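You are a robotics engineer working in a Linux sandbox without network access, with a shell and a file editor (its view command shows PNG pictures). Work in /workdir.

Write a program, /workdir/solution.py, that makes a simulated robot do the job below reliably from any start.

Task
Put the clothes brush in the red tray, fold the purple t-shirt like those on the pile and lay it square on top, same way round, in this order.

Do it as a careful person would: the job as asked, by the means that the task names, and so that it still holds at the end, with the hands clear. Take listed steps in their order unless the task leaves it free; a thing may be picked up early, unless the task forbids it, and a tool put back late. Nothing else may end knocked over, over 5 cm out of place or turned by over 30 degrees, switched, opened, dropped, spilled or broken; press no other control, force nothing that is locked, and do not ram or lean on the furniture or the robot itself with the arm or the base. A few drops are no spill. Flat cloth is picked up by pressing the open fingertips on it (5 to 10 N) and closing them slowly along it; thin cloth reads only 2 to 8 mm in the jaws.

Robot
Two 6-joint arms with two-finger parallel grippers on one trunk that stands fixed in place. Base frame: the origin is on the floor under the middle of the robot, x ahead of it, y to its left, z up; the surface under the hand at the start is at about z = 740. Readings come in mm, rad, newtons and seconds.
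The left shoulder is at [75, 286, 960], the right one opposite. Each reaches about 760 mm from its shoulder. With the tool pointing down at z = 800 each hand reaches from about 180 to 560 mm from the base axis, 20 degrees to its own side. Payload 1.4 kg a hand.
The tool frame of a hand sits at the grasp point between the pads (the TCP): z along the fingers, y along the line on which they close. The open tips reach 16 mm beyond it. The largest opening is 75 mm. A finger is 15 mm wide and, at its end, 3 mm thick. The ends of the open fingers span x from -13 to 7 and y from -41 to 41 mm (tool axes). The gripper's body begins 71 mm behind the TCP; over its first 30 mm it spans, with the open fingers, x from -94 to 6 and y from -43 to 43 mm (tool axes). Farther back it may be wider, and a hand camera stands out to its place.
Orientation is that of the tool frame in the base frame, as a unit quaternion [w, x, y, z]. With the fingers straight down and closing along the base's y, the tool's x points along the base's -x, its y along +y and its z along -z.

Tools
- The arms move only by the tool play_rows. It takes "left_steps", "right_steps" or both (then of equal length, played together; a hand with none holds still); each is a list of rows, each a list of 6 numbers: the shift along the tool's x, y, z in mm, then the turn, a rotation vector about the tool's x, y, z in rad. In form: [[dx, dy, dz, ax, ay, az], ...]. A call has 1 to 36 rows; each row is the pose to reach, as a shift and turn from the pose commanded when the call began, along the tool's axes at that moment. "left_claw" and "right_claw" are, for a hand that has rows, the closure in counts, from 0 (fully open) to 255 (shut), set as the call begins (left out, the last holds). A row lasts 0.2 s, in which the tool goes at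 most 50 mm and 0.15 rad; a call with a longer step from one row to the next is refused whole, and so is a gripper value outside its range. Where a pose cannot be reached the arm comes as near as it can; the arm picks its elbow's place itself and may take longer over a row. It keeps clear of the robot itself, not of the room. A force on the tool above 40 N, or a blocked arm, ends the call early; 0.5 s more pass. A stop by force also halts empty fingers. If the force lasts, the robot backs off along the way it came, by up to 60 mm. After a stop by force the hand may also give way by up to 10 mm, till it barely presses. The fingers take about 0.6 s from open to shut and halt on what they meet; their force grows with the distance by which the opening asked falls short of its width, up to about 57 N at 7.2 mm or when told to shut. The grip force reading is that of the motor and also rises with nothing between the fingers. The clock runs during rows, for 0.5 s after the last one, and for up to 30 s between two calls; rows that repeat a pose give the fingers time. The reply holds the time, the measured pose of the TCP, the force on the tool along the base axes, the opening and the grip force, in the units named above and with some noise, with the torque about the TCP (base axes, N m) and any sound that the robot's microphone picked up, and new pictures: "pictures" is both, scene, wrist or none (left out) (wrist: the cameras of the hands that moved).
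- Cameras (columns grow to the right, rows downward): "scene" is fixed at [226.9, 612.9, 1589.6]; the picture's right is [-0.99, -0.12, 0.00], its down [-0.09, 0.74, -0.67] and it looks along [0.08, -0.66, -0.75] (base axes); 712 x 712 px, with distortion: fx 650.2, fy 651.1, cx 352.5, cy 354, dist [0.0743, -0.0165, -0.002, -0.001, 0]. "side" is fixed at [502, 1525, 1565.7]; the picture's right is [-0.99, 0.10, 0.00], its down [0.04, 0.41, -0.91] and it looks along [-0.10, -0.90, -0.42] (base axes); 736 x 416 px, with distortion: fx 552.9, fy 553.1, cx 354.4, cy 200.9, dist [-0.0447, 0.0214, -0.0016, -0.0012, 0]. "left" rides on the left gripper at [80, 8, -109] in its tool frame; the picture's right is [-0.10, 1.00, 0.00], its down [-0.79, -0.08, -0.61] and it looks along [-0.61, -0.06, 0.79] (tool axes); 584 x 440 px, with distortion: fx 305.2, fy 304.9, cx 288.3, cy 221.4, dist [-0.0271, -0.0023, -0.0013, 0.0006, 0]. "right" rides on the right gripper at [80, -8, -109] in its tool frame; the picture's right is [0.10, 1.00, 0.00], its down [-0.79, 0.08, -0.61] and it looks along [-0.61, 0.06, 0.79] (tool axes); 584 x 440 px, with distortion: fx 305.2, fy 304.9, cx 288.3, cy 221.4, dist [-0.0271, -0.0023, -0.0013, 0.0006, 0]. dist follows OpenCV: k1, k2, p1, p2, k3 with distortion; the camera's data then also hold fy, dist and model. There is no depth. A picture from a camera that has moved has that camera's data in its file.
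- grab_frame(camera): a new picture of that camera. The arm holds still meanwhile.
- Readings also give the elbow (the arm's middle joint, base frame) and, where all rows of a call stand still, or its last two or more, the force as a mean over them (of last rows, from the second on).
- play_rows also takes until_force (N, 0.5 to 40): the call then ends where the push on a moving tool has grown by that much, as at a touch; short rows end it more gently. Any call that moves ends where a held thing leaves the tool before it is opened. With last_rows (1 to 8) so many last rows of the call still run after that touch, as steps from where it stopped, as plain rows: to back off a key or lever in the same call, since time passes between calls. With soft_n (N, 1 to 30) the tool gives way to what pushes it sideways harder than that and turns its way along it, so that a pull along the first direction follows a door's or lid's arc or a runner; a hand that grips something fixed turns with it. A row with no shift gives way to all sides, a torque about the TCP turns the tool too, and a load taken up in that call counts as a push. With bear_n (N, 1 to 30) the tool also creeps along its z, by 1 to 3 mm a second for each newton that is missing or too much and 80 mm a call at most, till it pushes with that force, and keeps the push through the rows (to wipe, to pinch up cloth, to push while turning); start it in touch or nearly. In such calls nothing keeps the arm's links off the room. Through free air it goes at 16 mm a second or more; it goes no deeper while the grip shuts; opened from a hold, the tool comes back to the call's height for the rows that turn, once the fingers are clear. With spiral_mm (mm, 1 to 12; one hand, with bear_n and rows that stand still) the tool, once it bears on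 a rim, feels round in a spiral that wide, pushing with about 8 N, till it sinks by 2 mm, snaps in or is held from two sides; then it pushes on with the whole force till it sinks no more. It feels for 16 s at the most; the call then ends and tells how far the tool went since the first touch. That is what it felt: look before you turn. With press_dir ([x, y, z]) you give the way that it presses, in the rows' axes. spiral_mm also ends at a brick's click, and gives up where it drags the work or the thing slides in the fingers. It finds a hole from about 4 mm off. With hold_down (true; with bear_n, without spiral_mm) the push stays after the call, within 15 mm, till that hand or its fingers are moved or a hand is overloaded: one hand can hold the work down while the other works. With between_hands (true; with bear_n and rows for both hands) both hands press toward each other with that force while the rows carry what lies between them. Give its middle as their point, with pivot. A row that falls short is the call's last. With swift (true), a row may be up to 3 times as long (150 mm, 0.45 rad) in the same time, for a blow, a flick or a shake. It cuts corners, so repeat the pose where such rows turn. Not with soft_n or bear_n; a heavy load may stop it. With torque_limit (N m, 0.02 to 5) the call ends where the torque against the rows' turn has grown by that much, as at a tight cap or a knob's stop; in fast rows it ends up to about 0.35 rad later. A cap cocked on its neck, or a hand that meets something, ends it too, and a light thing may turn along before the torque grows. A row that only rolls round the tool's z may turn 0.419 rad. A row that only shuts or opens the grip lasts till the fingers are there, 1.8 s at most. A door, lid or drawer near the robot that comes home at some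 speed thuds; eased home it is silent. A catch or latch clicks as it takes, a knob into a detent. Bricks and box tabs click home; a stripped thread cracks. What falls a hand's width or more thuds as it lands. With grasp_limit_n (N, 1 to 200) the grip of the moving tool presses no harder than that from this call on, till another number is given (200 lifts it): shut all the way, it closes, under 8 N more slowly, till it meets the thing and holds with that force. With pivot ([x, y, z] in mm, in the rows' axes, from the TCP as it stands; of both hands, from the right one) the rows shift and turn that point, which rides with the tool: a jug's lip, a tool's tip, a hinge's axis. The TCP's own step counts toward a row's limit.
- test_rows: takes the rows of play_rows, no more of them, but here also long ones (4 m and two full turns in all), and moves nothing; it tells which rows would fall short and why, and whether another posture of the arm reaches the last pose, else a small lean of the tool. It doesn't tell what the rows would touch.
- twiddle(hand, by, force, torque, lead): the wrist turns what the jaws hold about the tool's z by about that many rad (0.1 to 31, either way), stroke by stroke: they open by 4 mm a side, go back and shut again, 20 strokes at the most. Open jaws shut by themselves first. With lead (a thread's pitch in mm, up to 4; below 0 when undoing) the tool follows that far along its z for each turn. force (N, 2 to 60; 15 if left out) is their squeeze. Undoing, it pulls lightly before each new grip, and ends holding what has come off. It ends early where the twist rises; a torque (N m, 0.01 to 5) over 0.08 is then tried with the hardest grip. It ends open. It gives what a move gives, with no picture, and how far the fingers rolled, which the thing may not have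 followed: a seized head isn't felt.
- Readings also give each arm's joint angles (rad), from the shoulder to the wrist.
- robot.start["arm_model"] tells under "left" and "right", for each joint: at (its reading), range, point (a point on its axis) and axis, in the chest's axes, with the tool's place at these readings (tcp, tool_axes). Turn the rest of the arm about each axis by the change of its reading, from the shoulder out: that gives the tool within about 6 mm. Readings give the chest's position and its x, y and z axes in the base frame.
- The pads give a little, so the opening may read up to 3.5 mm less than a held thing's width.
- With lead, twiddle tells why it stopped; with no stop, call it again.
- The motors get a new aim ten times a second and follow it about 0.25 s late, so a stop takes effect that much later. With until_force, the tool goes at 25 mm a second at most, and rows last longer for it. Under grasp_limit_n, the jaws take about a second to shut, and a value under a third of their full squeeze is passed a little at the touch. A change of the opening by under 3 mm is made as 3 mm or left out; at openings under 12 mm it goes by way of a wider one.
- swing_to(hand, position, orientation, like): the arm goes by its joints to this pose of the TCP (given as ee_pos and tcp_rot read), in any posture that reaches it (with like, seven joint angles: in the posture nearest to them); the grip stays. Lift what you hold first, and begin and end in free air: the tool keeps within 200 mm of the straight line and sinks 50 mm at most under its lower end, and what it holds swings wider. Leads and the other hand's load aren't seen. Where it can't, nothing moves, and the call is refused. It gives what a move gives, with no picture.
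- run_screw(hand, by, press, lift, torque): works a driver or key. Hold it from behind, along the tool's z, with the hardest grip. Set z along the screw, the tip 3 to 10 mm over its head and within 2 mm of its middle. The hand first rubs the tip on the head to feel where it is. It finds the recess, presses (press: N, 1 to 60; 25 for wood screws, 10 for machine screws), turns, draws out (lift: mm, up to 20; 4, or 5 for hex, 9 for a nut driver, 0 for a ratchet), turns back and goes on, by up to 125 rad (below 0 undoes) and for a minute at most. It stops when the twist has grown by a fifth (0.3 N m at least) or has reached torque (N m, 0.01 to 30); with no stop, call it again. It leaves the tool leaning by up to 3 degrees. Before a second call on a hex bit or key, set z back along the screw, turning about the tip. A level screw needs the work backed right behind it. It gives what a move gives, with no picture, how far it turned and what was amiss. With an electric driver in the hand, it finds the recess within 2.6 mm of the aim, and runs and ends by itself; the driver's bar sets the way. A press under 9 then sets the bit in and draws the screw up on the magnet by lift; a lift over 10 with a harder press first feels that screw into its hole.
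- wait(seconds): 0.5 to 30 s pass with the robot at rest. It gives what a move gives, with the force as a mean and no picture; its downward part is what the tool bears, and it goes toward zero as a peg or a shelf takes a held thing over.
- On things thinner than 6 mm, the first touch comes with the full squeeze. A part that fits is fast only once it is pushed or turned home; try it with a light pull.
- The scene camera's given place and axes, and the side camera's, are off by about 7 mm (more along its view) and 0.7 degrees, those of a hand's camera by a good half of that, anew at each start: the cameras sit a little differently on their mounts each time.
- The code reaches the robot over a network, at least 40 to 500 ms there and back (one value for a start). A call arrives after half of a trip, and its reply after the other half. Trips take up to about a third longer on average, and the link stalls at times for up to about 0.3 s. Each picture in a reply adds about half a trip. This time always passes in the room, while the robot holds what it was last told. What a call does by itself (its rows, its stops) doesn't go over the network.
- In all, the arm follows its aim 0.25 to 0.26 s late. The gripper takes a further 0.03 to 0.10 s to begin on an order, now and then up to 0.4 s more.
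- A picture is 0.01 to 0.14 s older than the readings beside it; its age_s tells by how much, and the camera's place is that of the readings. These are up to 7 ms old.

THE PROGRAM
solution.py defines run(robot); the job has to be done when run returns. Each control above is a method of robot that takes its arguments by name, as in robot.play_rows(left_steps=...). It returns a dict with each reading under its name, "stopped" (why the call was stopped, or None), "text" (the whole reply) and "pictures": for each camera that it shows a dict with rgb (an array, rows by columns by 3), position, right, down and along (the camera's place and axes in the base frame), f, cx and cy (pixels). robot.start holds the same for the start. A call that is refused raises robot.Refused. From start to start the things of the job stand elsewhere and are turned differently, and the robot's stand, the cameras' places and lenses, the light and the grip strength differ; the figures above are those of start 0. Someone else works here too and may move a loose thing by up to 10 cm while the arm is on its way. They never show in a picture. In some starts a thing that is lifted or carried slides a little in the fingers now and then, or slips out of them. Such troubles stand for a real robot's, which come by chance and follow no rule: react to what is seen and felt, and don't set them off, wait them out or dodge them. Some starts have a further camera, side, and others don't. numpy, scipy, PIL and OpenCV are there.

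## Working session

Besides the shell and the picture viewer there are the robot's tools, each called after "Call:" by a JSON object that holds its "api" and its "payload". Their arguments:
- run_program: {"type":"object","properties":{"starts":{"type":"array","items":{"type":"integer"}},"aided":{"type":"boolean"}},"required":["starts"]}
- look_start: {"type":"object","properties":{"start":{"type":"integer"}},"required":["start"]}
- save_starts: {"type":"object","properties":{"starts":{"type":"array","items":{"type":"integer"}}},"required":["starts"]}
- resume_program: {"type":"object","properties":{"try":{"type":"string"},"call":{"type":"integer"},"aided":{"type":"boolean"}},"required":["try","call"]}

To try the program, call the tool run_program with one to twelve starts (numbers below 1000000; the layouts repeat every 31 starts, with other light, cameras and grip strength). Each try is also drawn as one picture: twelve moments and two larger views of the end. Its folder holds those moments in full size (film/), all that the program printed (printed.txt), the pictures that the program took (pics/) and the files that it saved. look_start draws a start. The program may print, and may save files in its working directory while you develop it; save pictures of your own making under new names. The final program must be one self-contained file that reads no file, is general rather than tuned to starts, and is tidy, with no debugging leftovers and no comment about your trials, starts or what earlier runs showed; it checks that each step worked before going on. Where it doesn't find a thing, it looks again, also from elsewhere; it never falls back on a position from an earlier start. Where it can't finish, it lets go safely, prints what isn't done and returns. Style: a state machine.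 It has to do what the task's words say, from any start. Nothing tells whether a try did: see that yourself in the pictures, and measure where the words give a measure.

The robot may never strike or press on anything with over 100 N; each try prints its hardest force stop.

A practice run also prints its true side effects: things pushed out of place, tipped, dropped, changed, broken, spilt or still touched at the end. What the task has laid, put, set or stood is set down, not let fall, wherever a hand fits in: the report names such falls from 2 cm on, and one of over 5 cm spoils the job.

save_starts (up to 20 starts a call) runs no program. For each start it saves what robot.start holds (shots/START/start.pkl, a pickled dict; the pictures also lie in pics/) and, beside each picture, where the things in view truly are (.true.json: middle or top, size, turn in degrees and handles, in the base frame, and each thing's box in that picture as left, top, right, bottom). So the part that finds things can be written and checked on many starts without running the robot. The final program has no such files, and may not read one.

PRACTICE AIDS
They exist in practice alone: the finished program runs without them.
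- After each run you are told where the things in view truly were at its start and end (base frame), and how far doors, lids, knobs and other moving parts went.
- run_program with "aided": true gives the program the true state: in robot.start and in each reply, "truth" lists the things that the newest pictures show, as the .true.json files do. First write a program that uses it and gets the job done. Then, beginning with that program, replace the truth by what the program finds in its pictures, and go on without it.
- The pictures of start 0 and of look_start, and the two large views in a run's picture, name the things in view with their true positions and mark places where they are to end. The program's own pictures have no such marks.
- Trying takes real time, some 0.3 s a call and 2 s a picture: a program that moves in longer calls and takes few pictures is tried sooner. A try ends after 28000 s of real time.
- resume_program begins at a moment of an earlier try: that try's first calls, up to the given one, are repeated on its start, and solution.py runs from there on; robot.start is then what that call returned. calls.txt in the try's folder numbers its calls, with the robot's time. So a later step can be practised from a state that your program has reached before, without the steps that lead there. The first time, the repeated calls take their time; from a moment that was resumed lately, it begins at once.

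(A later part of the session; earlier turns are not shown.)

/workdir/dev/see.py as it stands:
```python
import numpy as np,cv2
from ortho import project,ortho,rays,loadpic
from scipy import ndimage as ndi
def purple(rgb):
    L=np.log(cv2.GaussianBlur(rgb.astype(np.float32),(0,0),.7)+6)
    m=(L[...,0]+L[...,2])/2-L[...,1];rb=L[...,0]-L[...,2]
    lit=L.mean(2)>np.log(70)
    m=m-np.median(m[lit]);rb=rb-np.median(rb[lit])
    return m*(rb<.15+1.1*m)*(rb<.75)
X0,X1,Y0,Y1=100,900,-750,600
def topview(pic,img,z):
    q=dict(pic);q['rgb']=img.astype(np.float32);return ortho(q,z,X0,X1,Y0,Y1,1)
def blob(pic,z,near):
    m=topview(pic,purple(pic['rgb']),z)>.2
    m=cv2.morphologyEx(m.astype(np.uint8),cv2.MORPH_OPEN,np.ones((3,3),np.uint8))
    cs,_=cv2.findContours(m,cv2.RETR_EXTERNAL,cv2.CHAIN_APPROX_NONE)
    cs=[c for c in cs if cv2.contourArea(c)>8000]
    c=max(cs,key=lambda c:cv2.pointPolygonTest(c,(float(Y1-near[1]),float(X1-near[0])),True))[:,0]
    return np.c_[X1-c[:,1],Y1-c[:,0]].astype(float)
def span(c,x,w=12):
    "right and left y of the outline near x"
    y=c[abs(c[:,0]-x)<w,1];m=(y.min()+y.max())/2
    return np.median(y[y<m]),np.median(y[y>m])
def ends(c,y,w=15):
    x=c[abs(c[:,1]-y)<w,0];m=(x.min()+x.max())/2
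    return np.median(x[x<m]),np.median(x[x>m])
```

```bash
cd /workdir; for f in dev/base.py dev/fold.py dev/fold2.py dev/exp015.py; do echo "#### $f"; cat $f; done
```

```text
#### dev/base.py
import time
import numpy as np, cv2
from scipy.spatial.transform import Rotation as Rot, Slerp
HANDS=('left','right')
DOWN=np.diag([-1.,1,-1])
BASE={'left':np.array([60.,300]),'right':np.array([60.,-300])}
def rz(a): return Rot.from_euler('z',a,degrees=True).as_matrix()
def ori(yaw=0,tilt=0,tdir=None):
    if tdir is None: tdir=yaw
    a=np.radians(tdir)
    return Rot.from_rotvec(np.radians(tilt)*np.array([np.sin(a),-np.cos(a),0])).as_matrix()@rz(yaw)@DOWN
def quat2R(q): return Rot.from_quat([q[1],q[2],q[3],q[0]]).as_matrix()
def ik(hand,p,R):
    """returns (margin, q): margin>0 reachable (mm / deg)"""
    p=np.asarray(p,float)
    W=p-44.1*R[:,0]-166.4*R[:,2]
    d=W[:2]-BASE[hand];az=np.arctan2(d[1],d[0]);r=np.hypot(*d)
    e=np.array([np.cos(az),np.sin(az),0]);n=np.array([-e[1],e[0],0])
    z=R[:,2];u=z-n*(z@n);nu=np.linalg.norm(u);u/=max(nu,1e-9)
    a=r-20-73.9*(u@e);b=W[2]-960-73.9*u[2]
    L=np.hypot(a,b);l1,l2=264.,252.2
    reach=l1+l2-L
    c=np.clip((l1*l1+l2*l2-L*L)/(2*l1*l2),-1,1);inner=np.arccos(c)
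    up=np.arctan2(b,a)+np.arccos(np.clip((l1*l1+L*L-l2*l2)/(2*l1*L),-1,1))
    q2=np.pi/2-up
    fore=up-(np.pi-inner)-0.2402
    q3=fore-up+np.pi
    q4=fore-np.arctan2(u[2],u@e)
    q5=np.arcsin(np.clip(z@n,-1,1))
    k=np.cross(u,n)   # j5 axis, outward
    q6=np.arctan2(np.cross(k,-R[:,0])@-z,k@-R[:,0])
    m=min(reach,*(np.degrees(v) for v in (2.059-q2,q2+1.536,q3-.035,3.054-q3,1.536-abs(q4),1.536-abs(q5),2.059-abs(q6))))
    return m,np.array([az,q2,q3,q4,q5,q6]),reach
class Rig:
    def __init__(s,robot):
        s.robot=robot;s.last=robot.start;s.cmd={h:s.read(h) for h in HANDS};s.n=0;s.verbose=True
    def read(s,h): return np.array(s.last[h+'_ee_pos'],float),quat2R(s.last[h+'_tcp_rot'])
    def force(s,h): return np.array(s.last[h+'_contact_force'])
    def width(s,h): return s.last[h+'_gripper_width']
    def play(s,poses,claw=None,tag='',**kw):
        for h,ps in poses.items():
            p0,R0=s.cmd[h]
            kw[h+'_steps']=[[*map(float,R0.T@(p-p0)),*map(float,Rot.from_matrix(R0.T@R).as_rotvec())] for p,R in ps]
            if claw is not None:
                c=claw.get(h) if isinstance(claw,dict) else claw
                if c is not None: kw[h+'_claw']=int(c)
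        t=time.time()
        r=s.last=s.robot.play_rows(**kw);s.n+=1
        for h,ps in poses.items():
            s.cmd[h]=ps[-1]
            if r['stopped'] or 'out of reach' in r['text']: s.cmd[h]=s.read(h)
        if s.verbose:
            print(f'[{s.n}] {tag} t={r["t"]} real={time.time()-t:.1f} stop={r["stopped"]}')
            for h,ps in poses.items():
                p,R=s.read(h)
                print('   ',h,'pos',np.round(p,1),'err',np.round(p-ps[-1][0],1),'rot',np.round(np.degrees(Rot.from_matrix(R@ps[-1][1].T).as_rotvec()),1),'F',s.force(h),'w',s.width(h),r[h+'_grasp_force'])
            for l in r['text'].split('\n'):
                if not l.startswith(('t:','left_','right_','chest')) and l.strip() and 'joints allow' not in l and 'stops so far' not in l: print('    >',l)
        return r
    def path(s,way,step=40,turn=.12,hold=0):
        """way: hand -> list of (p,R) waypoints (same count); returns synchronised rows"""
        out={h:[] for h in way};cur={h:s.cmd[h] for h in way}
        for i in range(len(next(iter(way.values())))):
            n=1
            for h in way:
                p,R=way[h][i];R=cur[h][1] if R is None else R
                n=max(n,int(np.ceil(max(np.linalg.norm(np.array(p)-cur[h][0])/step,Rot.from_matrix(cur[h][1].T@R).magnitude()/turn)-1e-6)))
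            for h in way:
                p,R=way[h][i];p=np.array(p,float);p0,R0=cur[h];R=R0 if R is None else R
                v=Rot.from_matrix(R0.T@R).as_rotvec()
                out[h]+=[(p0+(p-p0)*k/n,R0@Rot.from_rotvec(v*k/n).as_matrix()) for k in range(1,n+1)]
                cur[h]=(p,R)
        for h in way: out[h]+=[out[h][-1]]*hold
        return out
    def move(s,way,step=40,turn=.12,hold=0,claw=None,pictures=None,**kw):
        way={h:(w if isinstance(w,list) else [w]) for h,w in way.items()}
        rows=s.path(way,step,turn,hold);n=len(next(iter(rows.values())))
        for a in range(0,n,36):
            k=dict(kw)
            if pictures and a+36>=n:k['pictures']=pictures
            r=s.play({h:v[a:a+36] for h,v in rows.items()},claw if a==0 else None,**k)
            if r['stopped'] or 'out of reach' in r['text']:break
        return r
    def stay(s,hands,n=1,claw=None,**kw):
        return s.play({h:[s.cmd[h]]*n for h in hands},claw,**kw)
    def shift(s,hands,d,**kw):
        return s.move({h:(s.cmd[h][0]+d,None) for h in hands},**kw)
    def snap(s,*cams):
        return [s.robot.grab_frame(camera=c)['pictures'][c] for c in cams]
def truth(r,name):
    return [t for t in r['truth'] if t['name']==name]
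import os
def startno(): return int(os.getcwd().split('start')[-1].split('_')[0])
def azim(h,p): return np.degrees(np.arctan2(p[1]-BASE[h][1],p[0]-BASE[h][0]))
def least_tilt(h,p,yaw,lo=0,margin=12):
    for t in range(lo,91,2):
        m,q,reach=ik(h,p,ori(yaw,t))
        if m>3 and reach>margin: return t
    print('UNREACHABLE',h,p,yaw);return 80
def tipz(R,z):
    "TCP height with the lowest finger point at z"
    return z-min((R@np.array([x,0,16.]))[2] for x in (-7,7))
def at_tip(xy,z,R):
    "TCP pose whose finger end is over xy and lowest point at z"
    p=np.array([xy[0],xy[1],0.])-R@np.array([0,0,16.]);p[2]=tipz(R,z);return p,R
def park(g,**kw):
    return g.move({'left':([200,560,1000],ori(60,10)),'right':([200,-560,1000],ori(-60,10))},step=48,turn=.14,**kw)
def pinch(g,spots,claw=100,z=742,depth=18,pre=True,pictures=None):
    g.move({h:[at_tip(xy,z+70,R),at_tip(xy,z+12,R)] for h,(xy,R) in spots.items()},claw=claw,step=48,turn=.14,tag='hover')
    g.move({h:at_tip(xy,z-depth,R) for h,(xy,R) in spots.items()},step=12,tag='press')
    kw={'pictures':pictures} if pictures else {}
    g.stay(spots,1,claw=255,grasp_limit_n=40,tag='pinch',**kw)
import builtins,fcntl
def quiet():
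    "send the step log to log.txt instead of stdout"
    f=open('log.txt','w',buffering=1)
    globals()['print']=lambda *a,**k:builtins.print(*a,file=f,**k)
    return globals()['print']
def variant():
    with open('/workdir/dev/counter','r+') as f:
        fcntl.flock(f,fcntl.LOCK_EX);v=int(f.read());f.seek(0);f.write(str(v+1));f.truncate()
    return v
def brief(r):
    t=truth(r,'purple t-shirt')
    return {k:t[0][k] for k in ('own_corners','neck','top_z','lies_open') if k in t[0]} if t else None
def test(g,way):
    kw={}
    for h,ps in way.items():
        p0,R0=g.cmd[h]
        kw[h+'_steps']=[[*map(float,R0.T@(np.array(p)-p0)),*map(float,Rot.from_matrix(R0.T@R).as_rotvec())] for p,R in ps]
    return g.robot.test_rows(**kw)
#### dev/fold.py
import base
from base import *
import see
S={'left':1,'right':-1}
rx=lambda a:Rot.from_euler('x',a,degrees=True).as_matrix()
ry=lambda a:Rot.from_euler('y',-a,degrees=True).as_matrix()
def log(*a): base.print(*a)
def arc(h,a,b,n):
    "poses from a to b going round the arm's base"
    def cyl(p,R):
        d=np.array(p[:2])-BASE[h];az=np.degrees(np.arctan2(d[1],d[0]))
        return np.array([az,np.hypot(*d),p[2]]),rz(-az)@R
    (c0,Q0),(c1,Q1)=cyl(*a),cyl(*b);w=Rot.from_matrix(Q0.T@Q1).as_rotvec();out=[]
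    for k in np.arange(1,n+1)/n:
        az,r,z=c0+(c1-c0)*k
        out.append((np.r_[BASE[h]+r*np.array([np.cos(np.radians(az)),np.sin(np.radians(az))]),z],rz(az)@Q0@Rot.from_rotvec(w*k).as_matrix()))
    return out
def travel(g,way,**kw):
    way={h:(w if isinstance(w,list) else [w]) for h,w in way.items()}
    out={h:[] for h in way};cur={h:g.cmd[h] for h in way}
    for i in range(len(next(iter(way.values())))):
        to={h:(np.array(w[i][0],float),cur[h][1] if w[i][1] is None else w[i][1]) for h,w in way.items()}
        for n in range(1,80):
            seg={h:arc(h,cur[h],to[h],n) for h in way}
            if all(np.linalg.norm(a[0]-b[0])<49.5 and Rot.from_matrix(a[1].T@b[1]).magnitude()<.149 for h in way for a,b in zip([cur[h]]+seg[h],seg[h])):break
        for h in way: out[h]+=seg[h]
        cur=to
    return g.move(out,step=50,turn=.15,**kw)
def parked(h): return ([110,S[h]*570,930],ori(S[h]*75,10))
def look(g,z,near,side=False):
    r=travel(g,{h:parked(h) for h in HANDS},pictures='scene',tag='park')
    if side:g.snap('side')
    log(brief(r))
    try: return see.blob(r['pictures']['scene'],z,near)+g.off
    except Exception as e: log('blob',e)
def pinch(g,spots,claw=100,z=742,depth=18,pictures=None,via=None):
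    way={h:([via[h]] if via else [])+[at_tip(xy,z+55,R),at_tip(xy,z+12,R)] for h,(xy,R) in spots.items()}
    travel(g,way,claw=claw,tag='hover')
    m0={h:np.array(g.last[h+'_moment']) for h in spots}
    g.move({h:at_tip(xy,z-depth,R) for h,(xy,R) in spots.items()},step=12,tag='press')
    log('   moments',{h:np.round(spots[h][1].T@(g.last[h+'_moment']-m0[h]),2) for h in spots})
    kw={'pictures':pictures} if pictures else {}
    g.stay(spots,1,claw=255,grasp_limit_n=40,tag='pinch',**kw)
    return all(g.width(h)>1 for h in spots)
def side(g,s,x0,y,b,P):
    far,near=('left','right') if s>0 else ('right','left')
    H=P['H'];pf=np.array([x0+P['uf'],y]);pn=np.array([x0+P['un'],y])
    def Rf(xy,z,lo=0):
        yaw=azim(far,xy)
        return ori(yaw,least_tilt(far,np.r_[xy,z+14],yaw,lo,18))
    Rn=ori(s*P['yaw'],-7)
    via={far:([480,s*300,900],ori(0,25)),near:([290,-s*120,880],ori(0,0))}
    for k in range(3):
        if pinch(g,{far:(pf,Rf(pf,742)),near:(pn,Rn)},100 if k==0 else 60,depth=18+6*k,via=via):break
        g.stay(HANDS,1,claw=100);via=None
    def way(pts):
        w={far:[],near:[]}
        for v,z in pts:
            f=pf+[0,s*v];n=pn+[0,s*v]
            w[far].append(at_tip(f,742+z,Rf(f,742+z,36)));w[near].append(at_tip(n,742+z,rx(s*min(20,z*.3))@Rn))
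        return w
    g.move(way([(-5,25),(-.4*H,.5*H),(-H+P['in'],H)]),step=35,hold=1,tag='up')
    g.move(way([(b-100,90),(b-30,22),(b,6)]),step=25,tag='down')
    g.stay(HANDS,1,claw=100,tag='open')
    travel(g,{far:[(g.cmd[far][0]+[0,0,60],None),([480,s*330,900],ori(0,25))],near:[(g.cmd[near][0]+[10,-s*20,50],None),([290,-s*120,880],ori(0,0))]},tag='away')
def tuck(g,x,yr,yl,inset,claw,depth,pts,z=746,pictures=None):
    "pinch across the strip at x and follow pts (dx,z)"
    sp={'left':(np.array([x,yl-inset]),ori(-90,25)),'right':(np.array([x,yr+inset]),ori(90,25))}
    pinch(g,sp,claw,z=z,depth=depth,pictures='wrist',via={h:([x+20,S[h]*170,870],sp[h][1]) for h in HANDS})
    def way(pts): return {h:[at_tip(xy+[u,0],742+z,R) for u,z in pts] for h,(xy,R) in sp.items()}
    g.move(way(pts[0]),step=30,hold=1,tag='up',pictures='both');g.snap('side')
    g.move(way(pts[1]),step=22,tag='down')
    g.stay(HANDS,1,claw=min(claw,100),tag='open')
    travel(g,{h:[(g.cmd[h][0]+[10,S[h]*15,60],None),([330,S[h]*220,880],ori(-S[h]*60,15))] for h in HANDS},tag='away')
def edge(g,spots,z=742,via=None):
    return pinch(g,{h:(np.array([x,y-s*5]),R) for h,(x,y,s,R) in spots.items()},30,z=z+3,depth=21,via=via,pictures='wrist')
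def slide(g,c,pile):
    H='right';lo,hi=np.percentile(c,2,axis=0),np.percentile(c,98,axis=0);mid=(lo+hi)/2
    xn,xf=see.ends(c,mid[1],70);x=(xn+xf)/2;yr,yl=see.span(c,x,60);log('packet',xn,xf,yr,yl)
    edge(g,{H:(x,yr+8,-1,ori(0))})
    a=pile['yaw']+90;R=ori(a);u=np.array([np.cos(np.radians(a)),np.sin(np.radians(a))]);v=np.array([-u[1],u[0]])
    p=np.array(pile['centre'][:2]);p0=g.read(H)[0];w=(yl-yr)/2-8
    pts=[((p0[0],p0[1]-8,785),ori(0)),((*(p+v*130),825),R),((*p,825),R),((*(p-v*(w-20)),805),R),((*(p-v*w),790),R)]
    g.move({H:[at_tip(q[:2],q[2],R) for q,R in pts]},step=25,tag='slide')
    g.stay([H],1,claw=60)
    g.shift([H],[0,0,70])
    travel(g,{H:(np.r_[p+u*20,1020],ori(a,35))},pictures='both');g.snap('side')
def begin(robot):
    quiet();g=Rig(robot)
    t=truth(robot.start,'purple t-shirt')[0]
    pile=max(truth(robot.start,'folded purple t-shirt'),key=lambda t:t['centre'][2])
    x0=t['own_corners'][0][0];yc=t['neck'][1]
    g.off=0;c=look(g,743,(x0+250,yc));g.off=np.array([x0+484-see.ends(c,yc,25)[1],yc-np.mean(see.span(c,x0+240,30))]);log('off',g.off)
    return g,x0,yc,pile
def half(g,x,yr,yl,P):
    "under-fold the strip at x; the fold ends near x=P['edge']"
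    inset,claw=P['inset'],P['claw'];ym=(yr+yl)/2;dy=np.clip(ym,-20,20)-ym
    gather=(75-claw*.29)/2;Lh=P['L']-gather;H=Lh+P['dH'];xe=P['edge']+gather*.8;top=xe+Lh+P['drag']
    sp={'left':(np.array([x,yl-inset]),ori(-90+P['skew'],26)),'right':(np.array([x,yr+inset]),ori(90-P['skew'],26))}
    pinch(g,sp,claw,z=746,depth=P['depth'],pictures='wrist',via={h:([x+10,ym+S[h]*170,870],sp[h][1]) for h in HANDS})
    def way(pts): return {h:[at_tip((u,xy[1]+dy*k-S[h]*P['slack']*min(1,k*2)),742+z,ry(a)@ori(-S[h]*90,26)) for u,k,z,a in pts] for h,(xy,R) in sp.items()}
    g.move(way([(x,0,30,0),(x+.4*(top-x),.5,.6*H,22),(top,1,H+18,42)]),step=30,hold=1,tag='up',pictures='both');g.snap('side')
    a=P['pitch']
    g.move(way([(top-35,1,min(H,Lh-10),40),(xe+35,1,45,a),(xe,1,14,a)]),step=22,tag='down',pictures='scene')
    g.stay(HANDS,1,claw=150,tag='open')
    g.move({h:[(g.cmd[h][0]+[-40*a/40,0,14],None),(g.cmd[h][0]+[-40*a/40,S[h]*25,70],None)] for h in HANDS},step=25,tag='out')
    travel(g,{h:([300,S[h]*240,880],ori(-S[h]*50,15)) for h in HANDS},tag='away')
def slide(g,c,pile,P):
    H='right';lo,hi=np.percentile(c,2,axis=0),np.percentile(c,98,axis=0);mid=(lo+hi)/2
    xn,xf=see.ends(c,mid[1],70);x=(xn+xf)/2;yr,yl=see.span(c,x,60);log('packet',xn,xf,yr,yl)
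    edge(g,{H:(x,yr+P['bite'],-1,ori(0))})
    a=pile['yaw']+90;R=ori(a);u=np.array([np.cos(np.radians(a)),np.sin(np.radians(a))]);v=np.array([-u[1],u[0]])
    p=np.array(pile['centre'][:2]);p0=g.read(H)[0];w=(yl-yr)/2-22
    z=P['z']
    pts=[((p0[0],p0[1]-8,790),ori(0)),((*(p+v*230),z-10),R),((*(p+v*130),z),R),((*p,z),R),((*(p-v*(w-30)),815),R),((*(p-v*w),800),R)]
    g.move({H:[at_tip(q[:2],q[2],R) for q,R in pts]},step=25,tag='slide')
    g.stay([H],1,claw=60)
    g.shift([H],[0,0,70])
    travel(g,{H:(np.r_[p-u*165,1020],ori(a,10))},pictures='both');g.snap('side')
#### dev/fold2.py
from fold import *
import fold
TILT={'left':44,'right':20}
def tip(pose): return pose[0]+16*pose[1][:,2]
def side(g,s,pn,pf,b,P):
    far,near=('left','right') if s>0 else ('right','left')
    H=P['H']
    def Rf(xy,z,lo=0):
        yaw=azim(far,xy)
        return ori(yaw,least_tilt(far,np.r_[xy,z+14],yaw,lo,18))
    Rn=ori(s*P['yaw'],-7)
    via={far:([480,s*300,900],ori(0,25)),near:([290,-s*120,880],ori(0,0))}
    for k in range(3):
        if pinch(g,{far:(pf,Rf(pf,742)),near:(pn,Rn)},100 if k==0 else 60,depth=18+6*k,via=via):break
        g.stay(HANDS,1,claw=100);via=None
    def way(pts):
        w={far:[],near:[]}
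        for v,z in pts:
            f=pf+[0,s*v];n=pn+[0,s*v]
            w[far].append(at_tip(f,742+z,Rf(f,742+z,36)));w[near].append(at_tip(n,742+z,rx(s*min(20,z*.3))@Rn))
        return w
    g.move(way([(-5,25),(-.4*H,.5*H),(-H+P['in'],H)]),step=35,hold=1,tag='up')
    g.move(way([(min(b,25)-100,90),(min(b,25)-30,22),(b,8)]),step=25,tag='down')
    g.stay(HANDS,1,claw=100,tag='open')
    travel(g,{far:[(g.cmd[far][0]+[0,0,60],None),([480,s*330,900],ori(0,25))],near:[(g.cmd[near][0]+[10,-s*20,50],None),([290,-s*120,880],ori(0,0))]},tag='away')
def course(c,rot,L,turn,slip,n=8):
    out=[(np.array(c,float),rot)]
    for k in range(n):
        a=np.radians(rot+turn*(k+.5)/n+slip);out.append((out[-1][0]+L/n*np.array([-np.sin(a),np.cos(a)]),rot+turn*(k+1)/n))
    return out
def lay_margin(c,rot,half=42):
    A=rz(rot)
    return min(ik(h,*at_tip(np.array(c)+A[:2,:2]@[u,S[h]*half],z,A@ry(a)@ori(-S[h]*90,TILT[h])))[0] for h in HANDS for u,z,a in ((135,781+250,45),(-92,781+18,20)))
def plan_push(c,rot):
    best=None
    for L in range(0,320,10):
        for k in np.linspace(-1,1,9):
            for slip in (-18,-9,0,9,18):
                turn=k*np.degrees(L/380);way=course(c,rot,L,turn,slip);e,r=way[-1]
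                if e[1]>-215 or e[0]<358:continue
                sc=min(lay_margin(e,r),16)-.02*L-.12*abs(turn)-.12*abs(slip)
                if best is None or sc>best[0]:best=(sc,way,L,turn,slip)
    log('push plan',best[0],best[2:],best[1][-1]);return best[1]
def push(g,way,s,tilt,slip=0):
    "s=+1: from the right side to the left"
    H='right'
    d=rz(-(way[0][1]+way[1][1])/2)[:2,:2]@(way[1][0]-way[0][0]);aside=-107*d[0]/abs(d[1])
    def pose(c,rot,back,z):
        R=ori(rot-s*90,tilt);return at_tip(c+rz(rot)[:2,:2]@[aside,-s*(107+7+back)],z,R)
    travel(g,{H:[pose(*way[0],30,850),pose(*way[0],30,790)]},claw=0,tag='behind')
    g.move({H:pose(*way[0],30,752)},step=20,tag='lower')
    dz=pose(*way[0],30,750)[0][2]-g.read(H)[0][2];log('dz',dz)
    g.move({H:[pose(c,r,0,752+dz) for c,r in way]},step=22,tag='push')
    e=tip(g.cmd[H])-tip(g.read(H));e[2]=0
    if np.linalg.norm(e)>4:g.shift([H],e,tag='rest')
    g.move({H:[pose(*way[-1],25,760),pose(*way[-1],35,870)]},step=40,tag='clear')
def half(g,x,yr,yl,c,rot,zs,P):
    inset,claw=P['inset'],P['claw'];ym=(yr+yl)/2
    gather=(75-claw*.29)/2;Lh=P['L']-gather;H=Lh+P['dH'];ue=-122+gather*.8;top=ue+Lh+P['drag']
    sp={'left':(np.array([x,yl-inset]),ori(-90,TILT['left'])),'right':(np.array([x,yr+inset]),ori(90,TILT['right']))}
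    pinch(g,sp,claw,z=746,depth=P['depth'],pictures='wrist',via={h:([x+10,ym+S[h]*150,890],sp[h][1]) for h in HANDS})
    w=(tip(g.read('left'))-tip(g.read('right')))[1]/2+P['spread']/2;log('half span',2*w)
    bias={h:np.zeros(3) for h in HANDS}
    def pose(h,o,r,z,a,roll=0):
        A=rz(r);return at_tip(o+A[:2,:2]@[0,S[h]*w],z,A@ry(a)@ori(-S[h]*90,TILT[h]+roll))
    def go(pts,**kw):
        want={h:[pose(h,*p) for p in pts] for h in HANDS}
        g.move({h:[(p+bias[h],R) for p,R in want[h]] for h in HANDS},**kw)
        e={h:tip(want[h][-1])-tip(g.read(h)) for h in HANDS};log('   off',{h:np.round(-e[h]) for h in HANDS});return e
    o=np.array([x,ym]);on=lambda u:c+rz(rot)[:2,:2]@[u,0];ro=P['roll']
    e=go([(o,0,772,0),(o+[10,0],0,742+.6*H,22,ro/2),(o+[25,0],0,zs+H+10,42,ro)],step=35,tag='up')
    for h in HANDS:bias[h]+=e[h]*[0,0,1]
    e=go([(on(top),rot,zs+H,45,ro)],step=30,hold=1,tag='over')
    for h in HANDS:bias[h]+=e[h]*[.7,.7,.8]
    go([(on(top),rot,zs+H,45,ro)],hold=2,tag='trim',pictures='both');g.snap('side')
    for h in HANDS:bias[h]*=.5
    e=go([(on(top-35),rot,zs+Lh-10,42,ro),(on(ue+50),rot,zs+65,25,ro/2)],step=P['step'],tag='down',pictures='scene')
    for h in HANDS:bias[h]+=e[h]
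    go([(on(ue),rot,zs+20,20)],step=20,tag='set')
    g.stay(HANDS,1,claw=150,tag='open')
    A=rz(rot)
    g.move({h:[(g.cmd[h][0]+A@[-12,0,30],None),(g.cmd[h][0]+A@[-8,S[h]*30,80],None)] for h in HANDS},step=25,tag='out')
    travel(g,{'left':([300,100,920],ori(-50,15)),'right':([300,-420,920],ori(30,10))},tag='away')
def piles(r): return sorted([(t['centre'],t['yaw']+90) for t in truth(r,'folded purple t-shirt')],key=lambda t:t[0][2])
def view(g,c,rot):
    travel(g,{'right':(np.r_[c-rz(rot)[:2,0]*160,1020],ori(rot,12)),'left':parked('left')},pictures='both');g.snap('side')
    log(brief(g.last),piles(g.last))
#### dev/exp015.py
import sys,os
sys.path.insert(0,'/workdir/dev')
from fold2 import *
def run(robot):
    g,x0,yc,pile=begin(robot);V=startno()//31%12
    P=dict(H=200,yaw=-17);P['in']=20
    Q=dict(L=253,inset=50,claw=0,depth=22,dH=15,drag=20,spread=0,roll=0,step=22,vh=108,vs=92)
    Q.update([{},dict(inset=60),dict(vh=104,vs=96),dict(vh=104,vs=96,inset=60),dict(vh=112,vs=86),dict(vh=112,vs=86,inset=60),dict(vh=100,vs=100,inset=55),
       dict(roll=15),dict(roll=-15),dict(spread=10),dict(inset=55,drag=35),dict(inset=55,drag=0,step=40)][V]);log('variant',Q)
    side(g,1,np.array([x0+26,yc+Q['vh']]),np.array([x0+460,yc+Q['vs']]),70,P)
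    look(g,745,(x0+250,yc+40));t=truth(g.last,'purple t-shirt')[0];hem=t['own_corners'][1];neck=t['neck']
    side(g,-1,np.array([max(hem[0]+26,208),hem[1]+182-Q['vh']]),np.array([neck[0]-24,neck[1]-Q['vs']]),20,P)
    (c0,r0),_=piles(robot.start);way=plan_push(np.array(c0[:2]),r0)
    travel(g,{h:parked(h) for h in HANDS})
    push(g,way,1,0)
    c=look(g,748,(x0+250,20));log('widths',[np.diff(see.span(c,x0+u))[0] for u in (30,90,160,245,350,440)]);log('piles',piles(g.last))
    _,(c1,r1)=piles(g.last);c1=np.array(c1[:2])
    t=truth(g.last,'purple t-shirt')[0];x=t['neck'][0]-484+Q['L']
    yr,yl=see.span(c,x,40);log('edges',yr,yl)
    half(g,x,yr,yl,c1,r1,781,Q)
    view(g,c1,r1)
    (cb,rb),_=piles(g.last);way[-1]=(np.array(cb[:2]),rb)
    push(g,way[::-1],-1,-15)
    view(g,np.array(c0[:2]),r0)
```

```bash
cd /workdir; for f in dev/hook.py dev/exp017.py dev/fake.py dev/t_tip3.py dev/t_park.py dev/layouts.py dev/mont.py dev/om.py dev/last.sh dev/t_find.py; do echo "#### $f"; cat $f; done; python3 dev/layouts.py
```

```text
#### dev/hook.py
# development hooks: logging and truth
import sys,os,time,pickle,json,traceback
sys.path.insert(0,'/workdir/dev')
from layouts import layout
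np.set_printoptions(precision=1,suppress=True,linewidth=200)
_f=open('log.txt','w',buffering=1)
def log(*a): print(*a,file=_f)
def startno(): return int(os.getcwd().split('start')[-1].split('_')[0])
def truths(i):
    o=layout(i);s=o['shirt']['neck']
    return dict(shirt=np.array([s[0]-484,s[1],0]),**{k:np.array([*o[k]['centre'][:2],o[k]['yaw']+90]) for k in ('pile','tray','brush')})
_play=Arms.play;_n=[0]
def _logged(self,way,claw=None,**k):
    t=time.time();fr=sys._getframe(1);who=[]
    while fr and len(who)<6:
        if fr.f_code.co_name not in('<genexpr>','run','_logged'):who.append(fr.f_code.co_name)
        fr=fr.f_back
    try: return _play(self,way,claw,**k)
    finally:
        r=self.reply;_n[0]+=1
        log(f'[{_n[0]}] {"<".join(who[:4])} rows={len(next(iter(way.values())))} t={r["t"]} real={time.time()-t:.0f} stop={r["stopped"]}')
        for h in way:
            p,R=self.pose(h)
            log('   ',h,'tip',tip_of((p,R)),'off',-self.miss(h),'lag',self.lag[h],'rot',np.degrees(Rotation.from_matrix(R@self.aim[h][1].T).as_rotvec()),'F',r[h+'_contact_force'],'w',self.opening(h),r[h+'_grasp_force'])
        for l in r['text'].split('\n'):
            if not l.startswith(('t:','left_','right_','chest')) and l.strip() and 'joints allow' not in l and 'stops so far' not in l: log('    >',l)
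Arms.play=_logged
_find=View.find
def _lfind(self,shape,hue,need,hint=None):
    s=_find(self,shape,hue,need,hint);log('find',[k for k,v in THINGS.items() if v[0] is shape],s,round(self.share,2));return s
View.find=_lfind
def truefit(pic,T,names=('shirt','tray','brush')):
    v=View(pic,np.zeros(6));px={}
    for k in names:
        sh,hue=THINGS[k];h=sh[:,2].mean();sp=_find(v,sh,hue,.3)
        if sp is None or apart(sp,T[k])>45:continue
        o=np.concatenate(v.outlines(hue,h));o=o[gaps_to(v.silhouette(sh,sp,h),o)<7]
        px[k]=v.pixels(np.c_[o,np.full(len(o),h)])
    sc=np.r_[7,7,7,[np.radians(.5)]*3]
    def f(c):
        w=View(pic,c*sc)
        return np.concatenate([c*4]+[gaps_to(w.silhouette(THINGS[k][0],T[k],THINGS[k][0][:,2].mean()),w.onto(p,THINGS[k][0][:,2].mean())) for k,p in px.items()])
    return least_squares(f,np.zeros(6),loss='soft_l1',f_scale=3).x*sc
#### dev/exp017.py
def showing(hand,point,eye):
    best=None
    for head,lean,roll in itertools.product((-30,0,30),(-15,0,15,30),(-25,-12,0,12,25)):
        pose=tips_at(point,CLOTH+20,facing(azimuth(hand,point)+head,lean,roll))
        s=eye-tip_of(pose);ang=np.degrees(np.arccos(-s@pose[1][:,2]/np.linalg.norm(s)))
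        cam=pose[0]+pose[1]@HAND_CAMERA
        if min(leeway(hand,moved(pose,z*UP)) for z in (0,80))<6 or cam[0]<200:continue
        sc=min(ang,55)-.15*(abs(lean)+abs(roll))-.02*abs(head)
        if best is None or sc>best[0]:best=(sc,pose,(head,lean,roll,round(ang)))
    log('show',hand,point,best[2]);return best[1]
def run(robot):
    global ROLLS
    if startno()>=31:ROLLS=(0,5,10,15,20)
    j=Job(robot);a=j.arms;T=truths(startno());log(T)
    a.park();j.glance();j.correction=truefit(j.view.picture,T);log('corr',j.correction[:3],np.degrees(j.correction[3:]))
    j.look('shirt');data=[('park',j.view.picture)];sh=j.spot['shirt']
    for h in HANDS:
        for k,(u,v) in enumerate(((170,90),(370,95),(200,-40))):
            p=showing(h,at(sh,u,SIDE[h]*v),j.view.eye)
            if k==0:
                way={h:[moved(p,90*UP),p]}
                if h=='right':way['left']=[parked('left')]*2
                a.travel(way,claw=SHUT,hold=1)
            else:a.travel({h:[p]},hold=1)
            j.glance();data.append((h,j.view.picture,a.pose(h),robot.grab_frame(camera=h)['pictures'][h]))
        a.shift([h],90*UP)
    pickle.dump((j.correction,data),open('calib.pkl','wb'))
    if startno()%31==0:
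        for h in HANDS:
            for x in (200,210):
                for lean in (-7,-11,-15,-19):
                    for dep in (14,22):
                        p=tips_at((x,-SIDE[h]*60),CLOTH-dep,facing(SIDE[h]*17,lean))
                        log('test',h,x,lean,dep,p[0]+p[1]@HAND_CAMERA,robot.test_rows(**a.steps({h:[moved(p,100*UP),p]}))['text'][:130].replace('\n',' '))
    a.astray.add('right')
    state=j.find_brush
    for k in range(12):
        log('STATE',state.__name__)
        try: state=state()
        except Trouble as e:
            log('TROUBLE',e);print(e)
            hs=[h for h in HANDS if apart(a.goal[h][0],parked(h)[0])>1]
            if hs:
                a.grip(hs,OPEN);a.move({h:[moved(a.aim[h],90*UP)] for h in hs})
            state=j.find_brush
        if state is None:break
    print('t',a.reply['t'],'states',k+1)
#### dev/fake.py
"""fake.py [layouts]: run solution.py against a kinematic stand-in; reports low leeway, guard hits and crashes"""
import sys,os,pickle,traceback,numpy as np
from scipy.spatial.transform import Rotation as Rot
sys.path.insert(0,'/workdir/dev')
from layouts import layout
class Refused(Exception):pass
class Fake:
    Refused=Refused
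    def __init__(s,i,M):
        s.M=M;s.start=pickle.load(open(f'/workdir/shots/{i%31}/start.pkl','rb'));s.t=0;s.notes=[]
        s.p={h:(np.array(s.start[h+'_ee_pos']),Rot.from_quat(np.roll(s.start[h+'_tcp_rot'],-1)).as_matrix()) for h in('left','right')}
        s.w={h:75 for h in s.p};o=layout(i);n=o['shirt']['neck'];s.held=None;s.pin=0
        s.T=dict(shirt=np.array([n[0]-484,n[1],0.]),**{k:np.array([*o[k]['centre'][:2],o[k]['yaw']+90.]) for k in ('pile','tray','brush')})
    def reply(s):
        r=dict(s.start);r['t']=round(s.t,1);r['text']='';r['stopped']=None
        for h,(p,R) in s.p.items():
            q=p.copy();q[2]+=max(0,742-(p+16*R[:,2])[2])
            r[h+'_ee_pos']=q;r[h+'_tcp_rot']=np.roll(Rot.from_matrix(R).as_quat(),1);r[h+'_gripper_width']=s.w[h]
        return r
    def grab_frame(s,camera): s.t+=.5;return {**s.reply(),'pictures':{camera:s.start['pictures'].get(camera,s.start['pictures']['scene'])}}
    def test_rows(s,**k): return {'text':'every row is in reach'}
    def wait(s,seconds): s.t+=seconds;return s.reply()
    def swing_to(s,hand,position,orientation,like=None):
        s.p[hand]=(np.array(position),Rot.from_quat(np.roll(orientation,-1)).as_matrix());s.t+=1;return s.reply()
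    def play_rows(s,**k):
        import json;json.dumps(k)
        fr=sys._getframe(1);who=[]
        while fr:
            if fr.f_code.co_name not in('<genexpr>','run','_logged','play','move','travel','shift','<module>'):who.append(f'{fr.f_code.co_name}')
            fr=fr.f_back
        for h in s.p:
            if h+'_steps' not in k:continue
            rows=k[h+'_steps'];assert 1<=len(rows)<=36;p0,R0=s.p[h];prev=s.p[h];low=(99,);guard=(99,)
            for r in rows:
                q=(p0+R0@r[:3],R0@Rot.from_rotvec(r[3:]).as_matrix())
                assert np.linalg.norm(q[0]-prev[0])<=50 and Rot.from_matrix(prev[1].T@q[1]).magnitude()<=.15,'step'
                prev=q;low=min(low,(round(s.M['leeway'](h,q),1),*q[0].round()))
                c=q[0]+q[1]@[80,0,-109];guard=min(guard,(round(np.linalg.norm(np.maximum(0,[c[0]-160,c[2]-840,abs(c[1])-420]))),*c.round()))
            if low[0]<2.5:s.notes.append(f'{who[0]} {h} leeway {[float(v) for v in low]}')
            if guard[0]<24:s.notes.append(f'{who[0]} {h} guard {[float(v) for v in guard]}')
            s.p[h]=prev;c=k.get(h+'_claw')
            if s.held and s.held[0]==h:
                d=prev[0]+prev[1]@s.held[1];y=prev[1][:,1];s.T['brush']=np.array([d[0],d[1],np.degrees(np.arctan2(y[1],y[0]))+90])
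            if c is not None:
                assert 0<=c<=255;s.w[h]=75-c*75/255
                if s.held and s.held[0]==h and c<255:s.held=None
                if c==255 and len(rows)==1 and prev[0][2]<780:
                    s.w[h]=5
                    if np.hypot(*(prev[0][:2]-s.T['brush'][:2]))<50:s.w[h]=43;s.held=(h,prev[1].T@(np.r_[s.T['brush'][:2],prev[0][2]]-prev[0]))
            if 'draw_brush' in who and prev[0][2]<790 and abs(prev[0][2]-p0[2])<1:s.T['brush'][:2]+=(prev[0]-p0)[:2]
            if 'push_pile' in who and hasattr(s.job,'course'):s.T['pile']=np.array(s.job.course[-1])
        s.t+=.2*len(rows)+.8;return s.reply()
for i in map(int,sys.argv[1:] or range(31)):
    d=f'/tmp/fake/x_start{i}';os.makedirs(d,exist_ok=True);os.chdir(d)
    M={'__name__':'sol'};exec(compile(open('/workdir/solution.py').read(),'solution.py','exec'),M);r=Fake(i,M)
    init=M['Job'].__init__
    def init2(self,robot,init=init):init(self,robot);r.job=self
    M['Job'].__init__=init2
    def find(self,shape,hue,need,hint=None,M=M,r=r):
        self.share=1;return r.T[[k for k,v in M['THINGS'].items() if v[0] is shape][0]].copy()
    M['View'].find=find;M['truefit']=lambda*a:np.zeros(6)
    if 'fake_setup' in M:M['fake_setup'](r)
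    print(i,end=' ')
    try:M['run'](r)
    except Exception:traceback.print_exc()
    for n in dict.fromkeys(r.notes):print('     ',n)
#### dev/t_tip3.py
import sys,pickle,glob
exec(open('/workdir/src/1_geometry.py').read()+open('/workdir/src/2_sight.py').read())
D=[(d[-7:],*pickle.load(open(d+'/calib.pkl','rb'))) for d in sorted(glob.glob('/workdir/runs/017_start*'))]
def det(v,pose,mode,F):
    tip, search, size = tip_of(pose), 38, 17
    sight = (tip - v.eye) / np.linalg.norm(tip - v.eye)
    across = np.cross(sight, UP) / np.linalg.norm(np.cross(sight, UP));plane = np.array([across, np.cross(sight, across)])
    ticks = np.arange(-search - size, search + size + 1.0);G=tip + np.stack(np.meshgrid(ticks, ticks), -1) @ plane
    rgb=v.sample(v.picture['rgb'].astype(np.float32),G);s=v.sample(v.strength(PURPLE),G)
    pur=np.median(rgb[s>.4],axis=0);ref=np.median(s[s>.35])
    lum=rgb.mean(2)/pur.mean()
    if mode==0: cover=np.clip((.75-s/ref)/.4,0,1)
    elif mode==1: cover=np.clip((.6-lum*s/ref)/.4,0,1)
    elif mode==2: cover=np.clip((.7-np.sqrt(np.minimum(lum,1))*s/ref)/.4,0,1)
    elif mode==3: cover=np.clip((.9-s/ref)/.35,0,1)
    elif mode==4: cover=np.clip((.8-np.sqrt(np.minimum(lum,1))*s/ref)/.4,0,1)
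    wedge = np.zeros((2 * size + 1,) * 2, np.float32)
    corners = (F - TIP) @ pose[1].T @ plane.T + size
    cv2.fillConvexPoly(wedge, cv2.convexHull(np.round(corners * 16).astype(np.int32)), 1.0, shift=4)
    misfit = cv2.matchTemplate(cover.astype(np.float32),cv2.GaussianBlur(wedge, (0, 0), 1.5), cv2.TM_SQDIFF) / wedge.size
    least, _, where, _ = cv2.minMaxLoc(misfit);return np.array(where)-search,least
def fing(a,b,c,d): return np.array([(x, side * y, z) for xs, y, z in (((a, -a), b, 16), ((7, c), d, -29)) for x in xs for side in (1, -1)], float)
V=[[(View(pic,c),pose) for h,pic,pose,hp in data[1:]] for n,c,data in D]
for F in ((7,3,-38,13),(6,2,-34,11),(5,1.5,-32,10)):
  for mode in range(5):
    R=np.array([[(*e,l) for e,l in (det(v,p,mode,fing(*F)) for v,p in row)] for row in V]).reshape(-1,3,3)
    ok=R[...,2]<.04;E=np.where(ok[...,None],R[...,:2],np.nan);m=np.nanmean(E,1)
    print(F,mode,'ok',ok.sum(),'fit %.4f'%np.median(R[...,2]),'bias',np.nanmean(m,0).round(1),'arm sd',np.nanstd(m,0).round(1),'within',np.nanstd(E-m[:,None],(0,1)).round(1))
#### dev/t_park.py
from t_find import *
import os
from base import ik
def chain(hand,heading,r,z,lean=10):
    b=np.r_[ARM_BASE[hand],heading];p=np.r_[at(b,r),z];R=facing(heading,lean);m,q,_=ik(hand,p,R)
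    up=np.pi/2-q[1];W=p-44.1*R[:,0]-166.4*R[:,2]
    pts=np.array([[*at(b,0),860],[*at(b,20),960],[*at(b,20+264*np.cos(up)),960+264*np.sin(up)],W-74*R[:,2],p-44*R[:,0]]);return pts,m
print(chain('left',0,270,930))
for n in sorted(map(int,os.listdir('/workdir/shots')),key=lambda n:(n%31,n)):
    import json;eye=np.array(json.load(open(f'/workdir/shots/{n}/pics/000_scene.json'))['position']);h='left' if eye[1]>0 else 'right'
    G=np.array([(x,y,750) for x in range(190,700,60) for y in range(-560,500,60)],float);D=G-eye;D/=np.linalg.norm(D,axis=1)[:,None];out=[]
    for r,z in ((270,930),(400,900)):
      for hd in (60,70,80,90,100,115,130,145):
        pts,m=chain(h,SIDE[h]*hd,r,z);P=np.concatenate([np.linspace(a,b,7) for a,b in zip(pts,pts[1:])])-eye
        d=np.linalg.norm(np.cross(P[:,None],D[None]),axis=2).min(0);out.append('%3d'%(d<55).sum())
      out.append('|')
    if eye[0]<420:print('%4d'%n,eye.round(),' '.join(out))
#### dev/layouts.py
import json,glob,numpy as np
def layout(i):
    o={}
    for f in glob.glob(f'/workdir/shots/{i%31}/pics/*.true.json'):
        for t in json.load(open(f))['things']:
            if t['name']=='clothes brush':o['brush']=t
            elif t['name']=='purple t-shirt':o['shirt']=t
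            elif t['name']=='red tray' and 'centre' in t:o['tray']=t
            elif t['name'].startswith('folded') and t['centre'][2]>760:o['pile']=t
    return o
if __name__=='__main__':
    for i in range(31):
        o=layout(i);c=np.array(o['pile']['centre'][:2]);a=np.radians(o['pile']['yaw']+90)
        u=np.array([np.cos(a),np.sin(a)]);v=np.array([-u[1],u[0]])
        d=lambda p,b=(60,300):int(np.linalg.norm(p-b))
        nl=c-112*u+95*v;fl=c+122*u+95*v;nr=c-112*u-95*v
        b=np.array(o['brush']['centre'][:2]);az=np.degrees(np.arctan2(b[1]+300,b[0]-60))
        rel=(o['brush']['yaw']+90-az+90)%180-90
        print(i,'x0',o['shirt']['own_corners'][0][0],'yc',o['shirt']['neck'][1],'rot',o['pile']['yaw']+90,'NL',nl.round(),d(nl),'FL',fl.round(),d(fl),'NR',nr.round(),d(nr,(60,-300)),'| brush r',d(b,(60,-300)),'rel',int(rel))
#### dev/mont.py
import sys,cv2,numpy as np,os
# usage: mont.py out cols height gain files...
out,cols,H,gain=sys.argv[1],int(sys.argv[2]),int(sys.argv[3]),float(sys.argv[4])
ims=[]
for f in sys.argv[5:]:
    crop=None
    if '@' in f: f,c=f.split('@');crop=list(map(int,c.split(',')))
    im=cv2.imread(f)
    if crop: im=im[crop[1]:crop[3],crop[0]:crop[2]]
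    im=cv2.resize(im,(int(im.shape[1]*H/im.shape[0]),H),interpolation=cv2.INTER_AREA if im.shape[0]>H else cv2.INTER_CUBIC)
    im=np.clip(im*gain,0,255).astype(np.uint8)
    cv2.putText(im,os.path.basename(f)[:-4],(3,14),0,.5,(0,255,255),1)
    ims.append(im)
rows=[np.hstack(ims[i:i+cols]) for i in range(0,len(ims),cols)]
W=max(r.shape[1] for r in rows)
cv2.imwrite(out,np.vstack([np.pad(r,((0,0),(0,W-r.shape[1]),(0,0))) for r in rows]))
#### dev/om.py
import sys;sys.path.insert(0,'/workdir/dev')
from ortho import *
import os
# om.py out cols scale x0,x1,y0,y1,z files
out,cols,s=sys.argv[1],int(sys.argv[2]),float(sys.argv[3]);x0,x1,y0,y1,z=map(float,sys.argv[4].split(','))
ims=[]
for f in sys.argv[5:]:
    im=ortho(loadpic(f),z,x0,x1,y0,y1,s)[...,::-1].astype(np.float32)
    im=np.clip(im*200/np.percentile(im,90),0,255).astype(np.uint8).copy()
    for x in range(0,1000,100):
        for y in range(-800,700,100): cv2.drawMarker(im,(int((y1-y)*s),int((x1-x)*s)),(0,200,0),0,5)
    cv2.putText(im,f.split('/')[-3]+' '+os.path.basename(f)[:-4],(3,14),0,.45,(0,0,255),1);ims.append(im)
while len(ims)%cols:ims.append(ims[0]*0)
cv2.imwrite(out,np.vstack([np.hstack(ims[i:i+cols]) for i in range(0,len(ims),cols)]))
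#### dev/last.sh
#!/bin/bash
# last.sh run cam [k]: k-th last picture of that camera for each start of a run, in start order
k=${3:-1}
for d in $(ls -d /workdir/runs/$1_start* | sort -t t -k3 -n); do ls $d/pics/*_$2.png | tail -n $k | head -1; done
#### dev/t_find.py
import sys,time;sys.path.insert(0,'/workdir/dev')
exec(open('/workdir/src/1_geometry.py').read()+open('/workdir/src/2_sight.py').read())
from ortho import loadpic
from layouts import layout
def truths(i):
    o=layout(i);s=o['shirt']['neck']
    return dict(shirt=np.array([s[0]-484,s[1],0]),**{k:np.array([*o[k]['centre'][:2],o[k]['yaw']+90]) for k in ('pile','tray','brush')})
M=dict(shirt=(SHIRT,PURPLE),pile=(PILE,PURPLE),tray=(TRAY,RED),brush=(BRUSH,WOOD))
def truefit(pic,T,names=('shirt','tray','brush')):
    v=View(pic,np.zeros(6));px={}
    for k in names:
        sh,hue=M[k];h=sh[:,2].mean();sp=v.find(sh,hue,.3)
        if sp is None or apart(sp,T[k])>45:continue
        o=np.concatenate(v.outlines(hue,h));o=o[gaps_to(v.silhouette(sh,sp,h),o)<7]
        px[k]=v.pixels(np.c_[o,np.full(len(o),h)])
    sc=np.r_[7,7,7,[np.radians(.5)]*3]
    def f(c):
        w=View(pic,c*sc)
        return np.concatenate([c*4]+[gaps_to(w.silhouette(M[k][0],T[k],M[k][0][:,2].mean()),w.onto(p,M[k][0][:,2].mean())) for k,p in px.items()])
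    return least_squares(f,np.zeros(6),loss='soft_l1',f_scale=3).x*sc
if __name__=='__main__':
  for i in range(31):
    pic=loadpic(f'/workdir/shots/{i}/pics/000_scene.png');T=truths(i);c=truefit(pic,T)
    t=time.process_time();v=View(pic,c);out=[]
    for k,(sh,hue) in M.items():
        s=v.find(sh,hue,.3)
        out.append(f'{k} '+('      none      ' if s is None else '%4.0f %4.0f %4.0f  %.2f'%(*(s-T[k])[:2],nearest_axis(s[2]-T[k][2],0),v.share)))
    print('%2d'%i,' | '.join(out),'%.2fs'%(time.process_time()-t),np.round(c[:3]),np.round(np.degrees(c[3:]),1))
0 x0 184.0 yc -40.0 rot -6.0 NL [ 327. -371.] 721 FL [ 559. -395.] 855 NR [ 307. -560.] 358 | brush r 665 rel 74
1 x0 184.0 yc 110.0 rot -17.0 NL [ 277. -177.] 524 FL [ 500. -246.] 701 NR [ 221. -359.] 171 | brush r 566 rel 37
2 x0 184.0 yc -40.0 rot 0.0 NL [ 236. -367.] 689 FL [ 470. -367.] 782 NR [ 236. -557.] 311 | brush r 567 rel 74
3 x0 184.0 yc -40.0 rot -2.0 NL [ 233. -374.] 696 FL [ 467. -382.] 794 NR [ 227. -564.] 312 | brush r 527 rel 55
4 x0 184.0 yc -40.0 rot 0.0 NL [ 224. -365.] 684 FL [ 458. -365.] 775 NR [ 224. -555.] 303 | brush r 679 rel -29
5 x0 184.0 yc 110.0 rot 10.0 NL [ 268. -225.] 564 FL [ 499. -184.] 653 NR [ 301. -412.] 265 | brush r 651 rel -17
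6 x0 184.0 yc -40.0 rot -9.0 NL [ 254. -309.] 638 FL [ 485. -345.] 772 NR [ 225. -496.] 256 | brush r 679 rel 54
7 x0 184.0 yc 60.0 rot 2.0 NL [ 244. -258.] 587 FL [ 478. -250.] 690 NR [ 250. -448.] 241 | brush r 655 rel -62
8 x0 234.0 yc 60.0 rot 14.0 NL [ 320. -309.] 662 FL [ 547. -252.] 736 NR [ 366. -493.] 362 | brush r 665 rel 6
9 x0 184.0 yc 110.0 rot 10.0 NL [ 214. -249.] 570 FL [ 445. -208.] 637 NR [ 247. -436.] 231 | brush r 679 rel -22
10 x0 184.0 yc 10.0 rot 0.0 NL [ 213. -298.] 617 FL [ 447. -298.] 712 NR [ 213. -488.] 242 | brush r 605 rel -16
11 x0 234.0 yc 60.0 rot -3.0 NL [ 282. -273.] 614 FL [ 516. -286.] 742 NR [ 272. -463.] 267 | brush r 587 rel -8
12 x0 184.0 yc -40.0 rot 17.0 NL [ 225. -416.] 734 FL [ 449. -347.] 755 NR [ 281. -598.] 370 | brush r 549 rel 35
13 x0 184.0 yc -40.0 rot -9.0 NL [ 259. -304.] 635 FL [ 490. -340.] 771 NR [ 230. -491.] 255 | brush r 582 rel -2
14 x0 184.0 yc 60.0 rot 2.0 NL [ 270. -283.] 619 FL [ 504. -275.] 726 NR [ 276. -473.] 276 | brush r 640 rel 36
15 x0 234.0 yc 60.0 rot 5.0 NL [ 269. -233.] 572 FL [ 502. -213.] 677 NR [ 286. -422.] 256 | brush r 598 rel -5
16 x0 184.0 yc 10.0 rot 5.0 NL [ 216. -311.] 630 FL [ 449. -291.] 707 NR [ 233. -500.] 264 | brush r 650 rel -58
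17 x0 184.0 yc 10.0 rot -10.0 NL [ 257. -321.] 651 FL [ 488. -362.] 787 NR [ 224. -508.] 265 | brush r 583 rel -49
18 x0 184.0 yc 10.0 rot -2.0 NL [ 276. -330.] 666 FL [ 510. -338.] 781 NR [ 270. -520.] 303 | brush r 636 rel -6
19 x0 184.0 yc 60.0 rot 5.0 NL [ 286. -266.] 609 FL [ 519. -246.] 713 NR [ 303. -455.] 288 | brush r 557 rel 57
20 x0 234.0 yc 60.0 rot 8.0 NL [ 300. -289.] 635 FL [ 532. -256.] 729 NR [ 326. -477.] 319 | brush r 581 rel -54
21 x0 184.0 yc 10.0 rot 3.0 NL [ 206. -317.] 634 FL [ 440. -305.] 714 NR [ 216. -507.] 259 | brush r 590 rel 26
22 x0 234.0 yc 60.0 rot -3.0 NL [ 270. -250.] 589 FL [ 504. -263.] 716 NR [ 260. -440.] 244 | brush r 634 rel 88
23 x0 184.0 yc 10.0 rot 9.0 NL [ 210. -288.] 606 FL [ 441. -251.] 669 NR [ 239. -475.] 250 | brush r 566 rel 55
24 x0 234.0 yc 110.0 rot -9.0 NL [ 282. -166.] 515 FL [ 513. -202.] 676 NR [ 253. -353.] 199 | brush r 614 rel 78
25 x0 184.0 yc -40.0 rot -26.0 NL [ 291. -344.] 683 FL [ 501. -446.] 866 NR [ 208. -514.] 260 | brush r 700 rel -86
26 x0 184.0 yc -40.0 rot 4.0 NL [ 206. -371.] 686 FL [ 439. -355.] 756 NR [ 219. -561.] 305 | brush r 649 rel -45
27 x0 184.0 yc 110.0 rot -2.0 NL [ 259. -222.] 558 FL [ 493. -230.] 684 NR [ 253. -412.] 222 | brush r 630 rel -55
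28 x0 184.0 yc 10.0 rot -1.0 NL [ 200. -253.] 570 FL [ 434. -257.] 670 NR [ 196. -443.] 197 | brush r 578 rel -25
29 x0 184.0 yc 10.0 rot 8.0 NL [ 200. -341.] 655 FL [ 432. -308.] 712 NR [ 226. -529.] 282 | brush r 523 rel 82
30 x0 184.0 yc -90.0 rot 16.0 NL [ 277. -456.] 786 FL [ 502. -391.] 820 NR [ 330. -638.] 432 | brush r 621 rel 50
```

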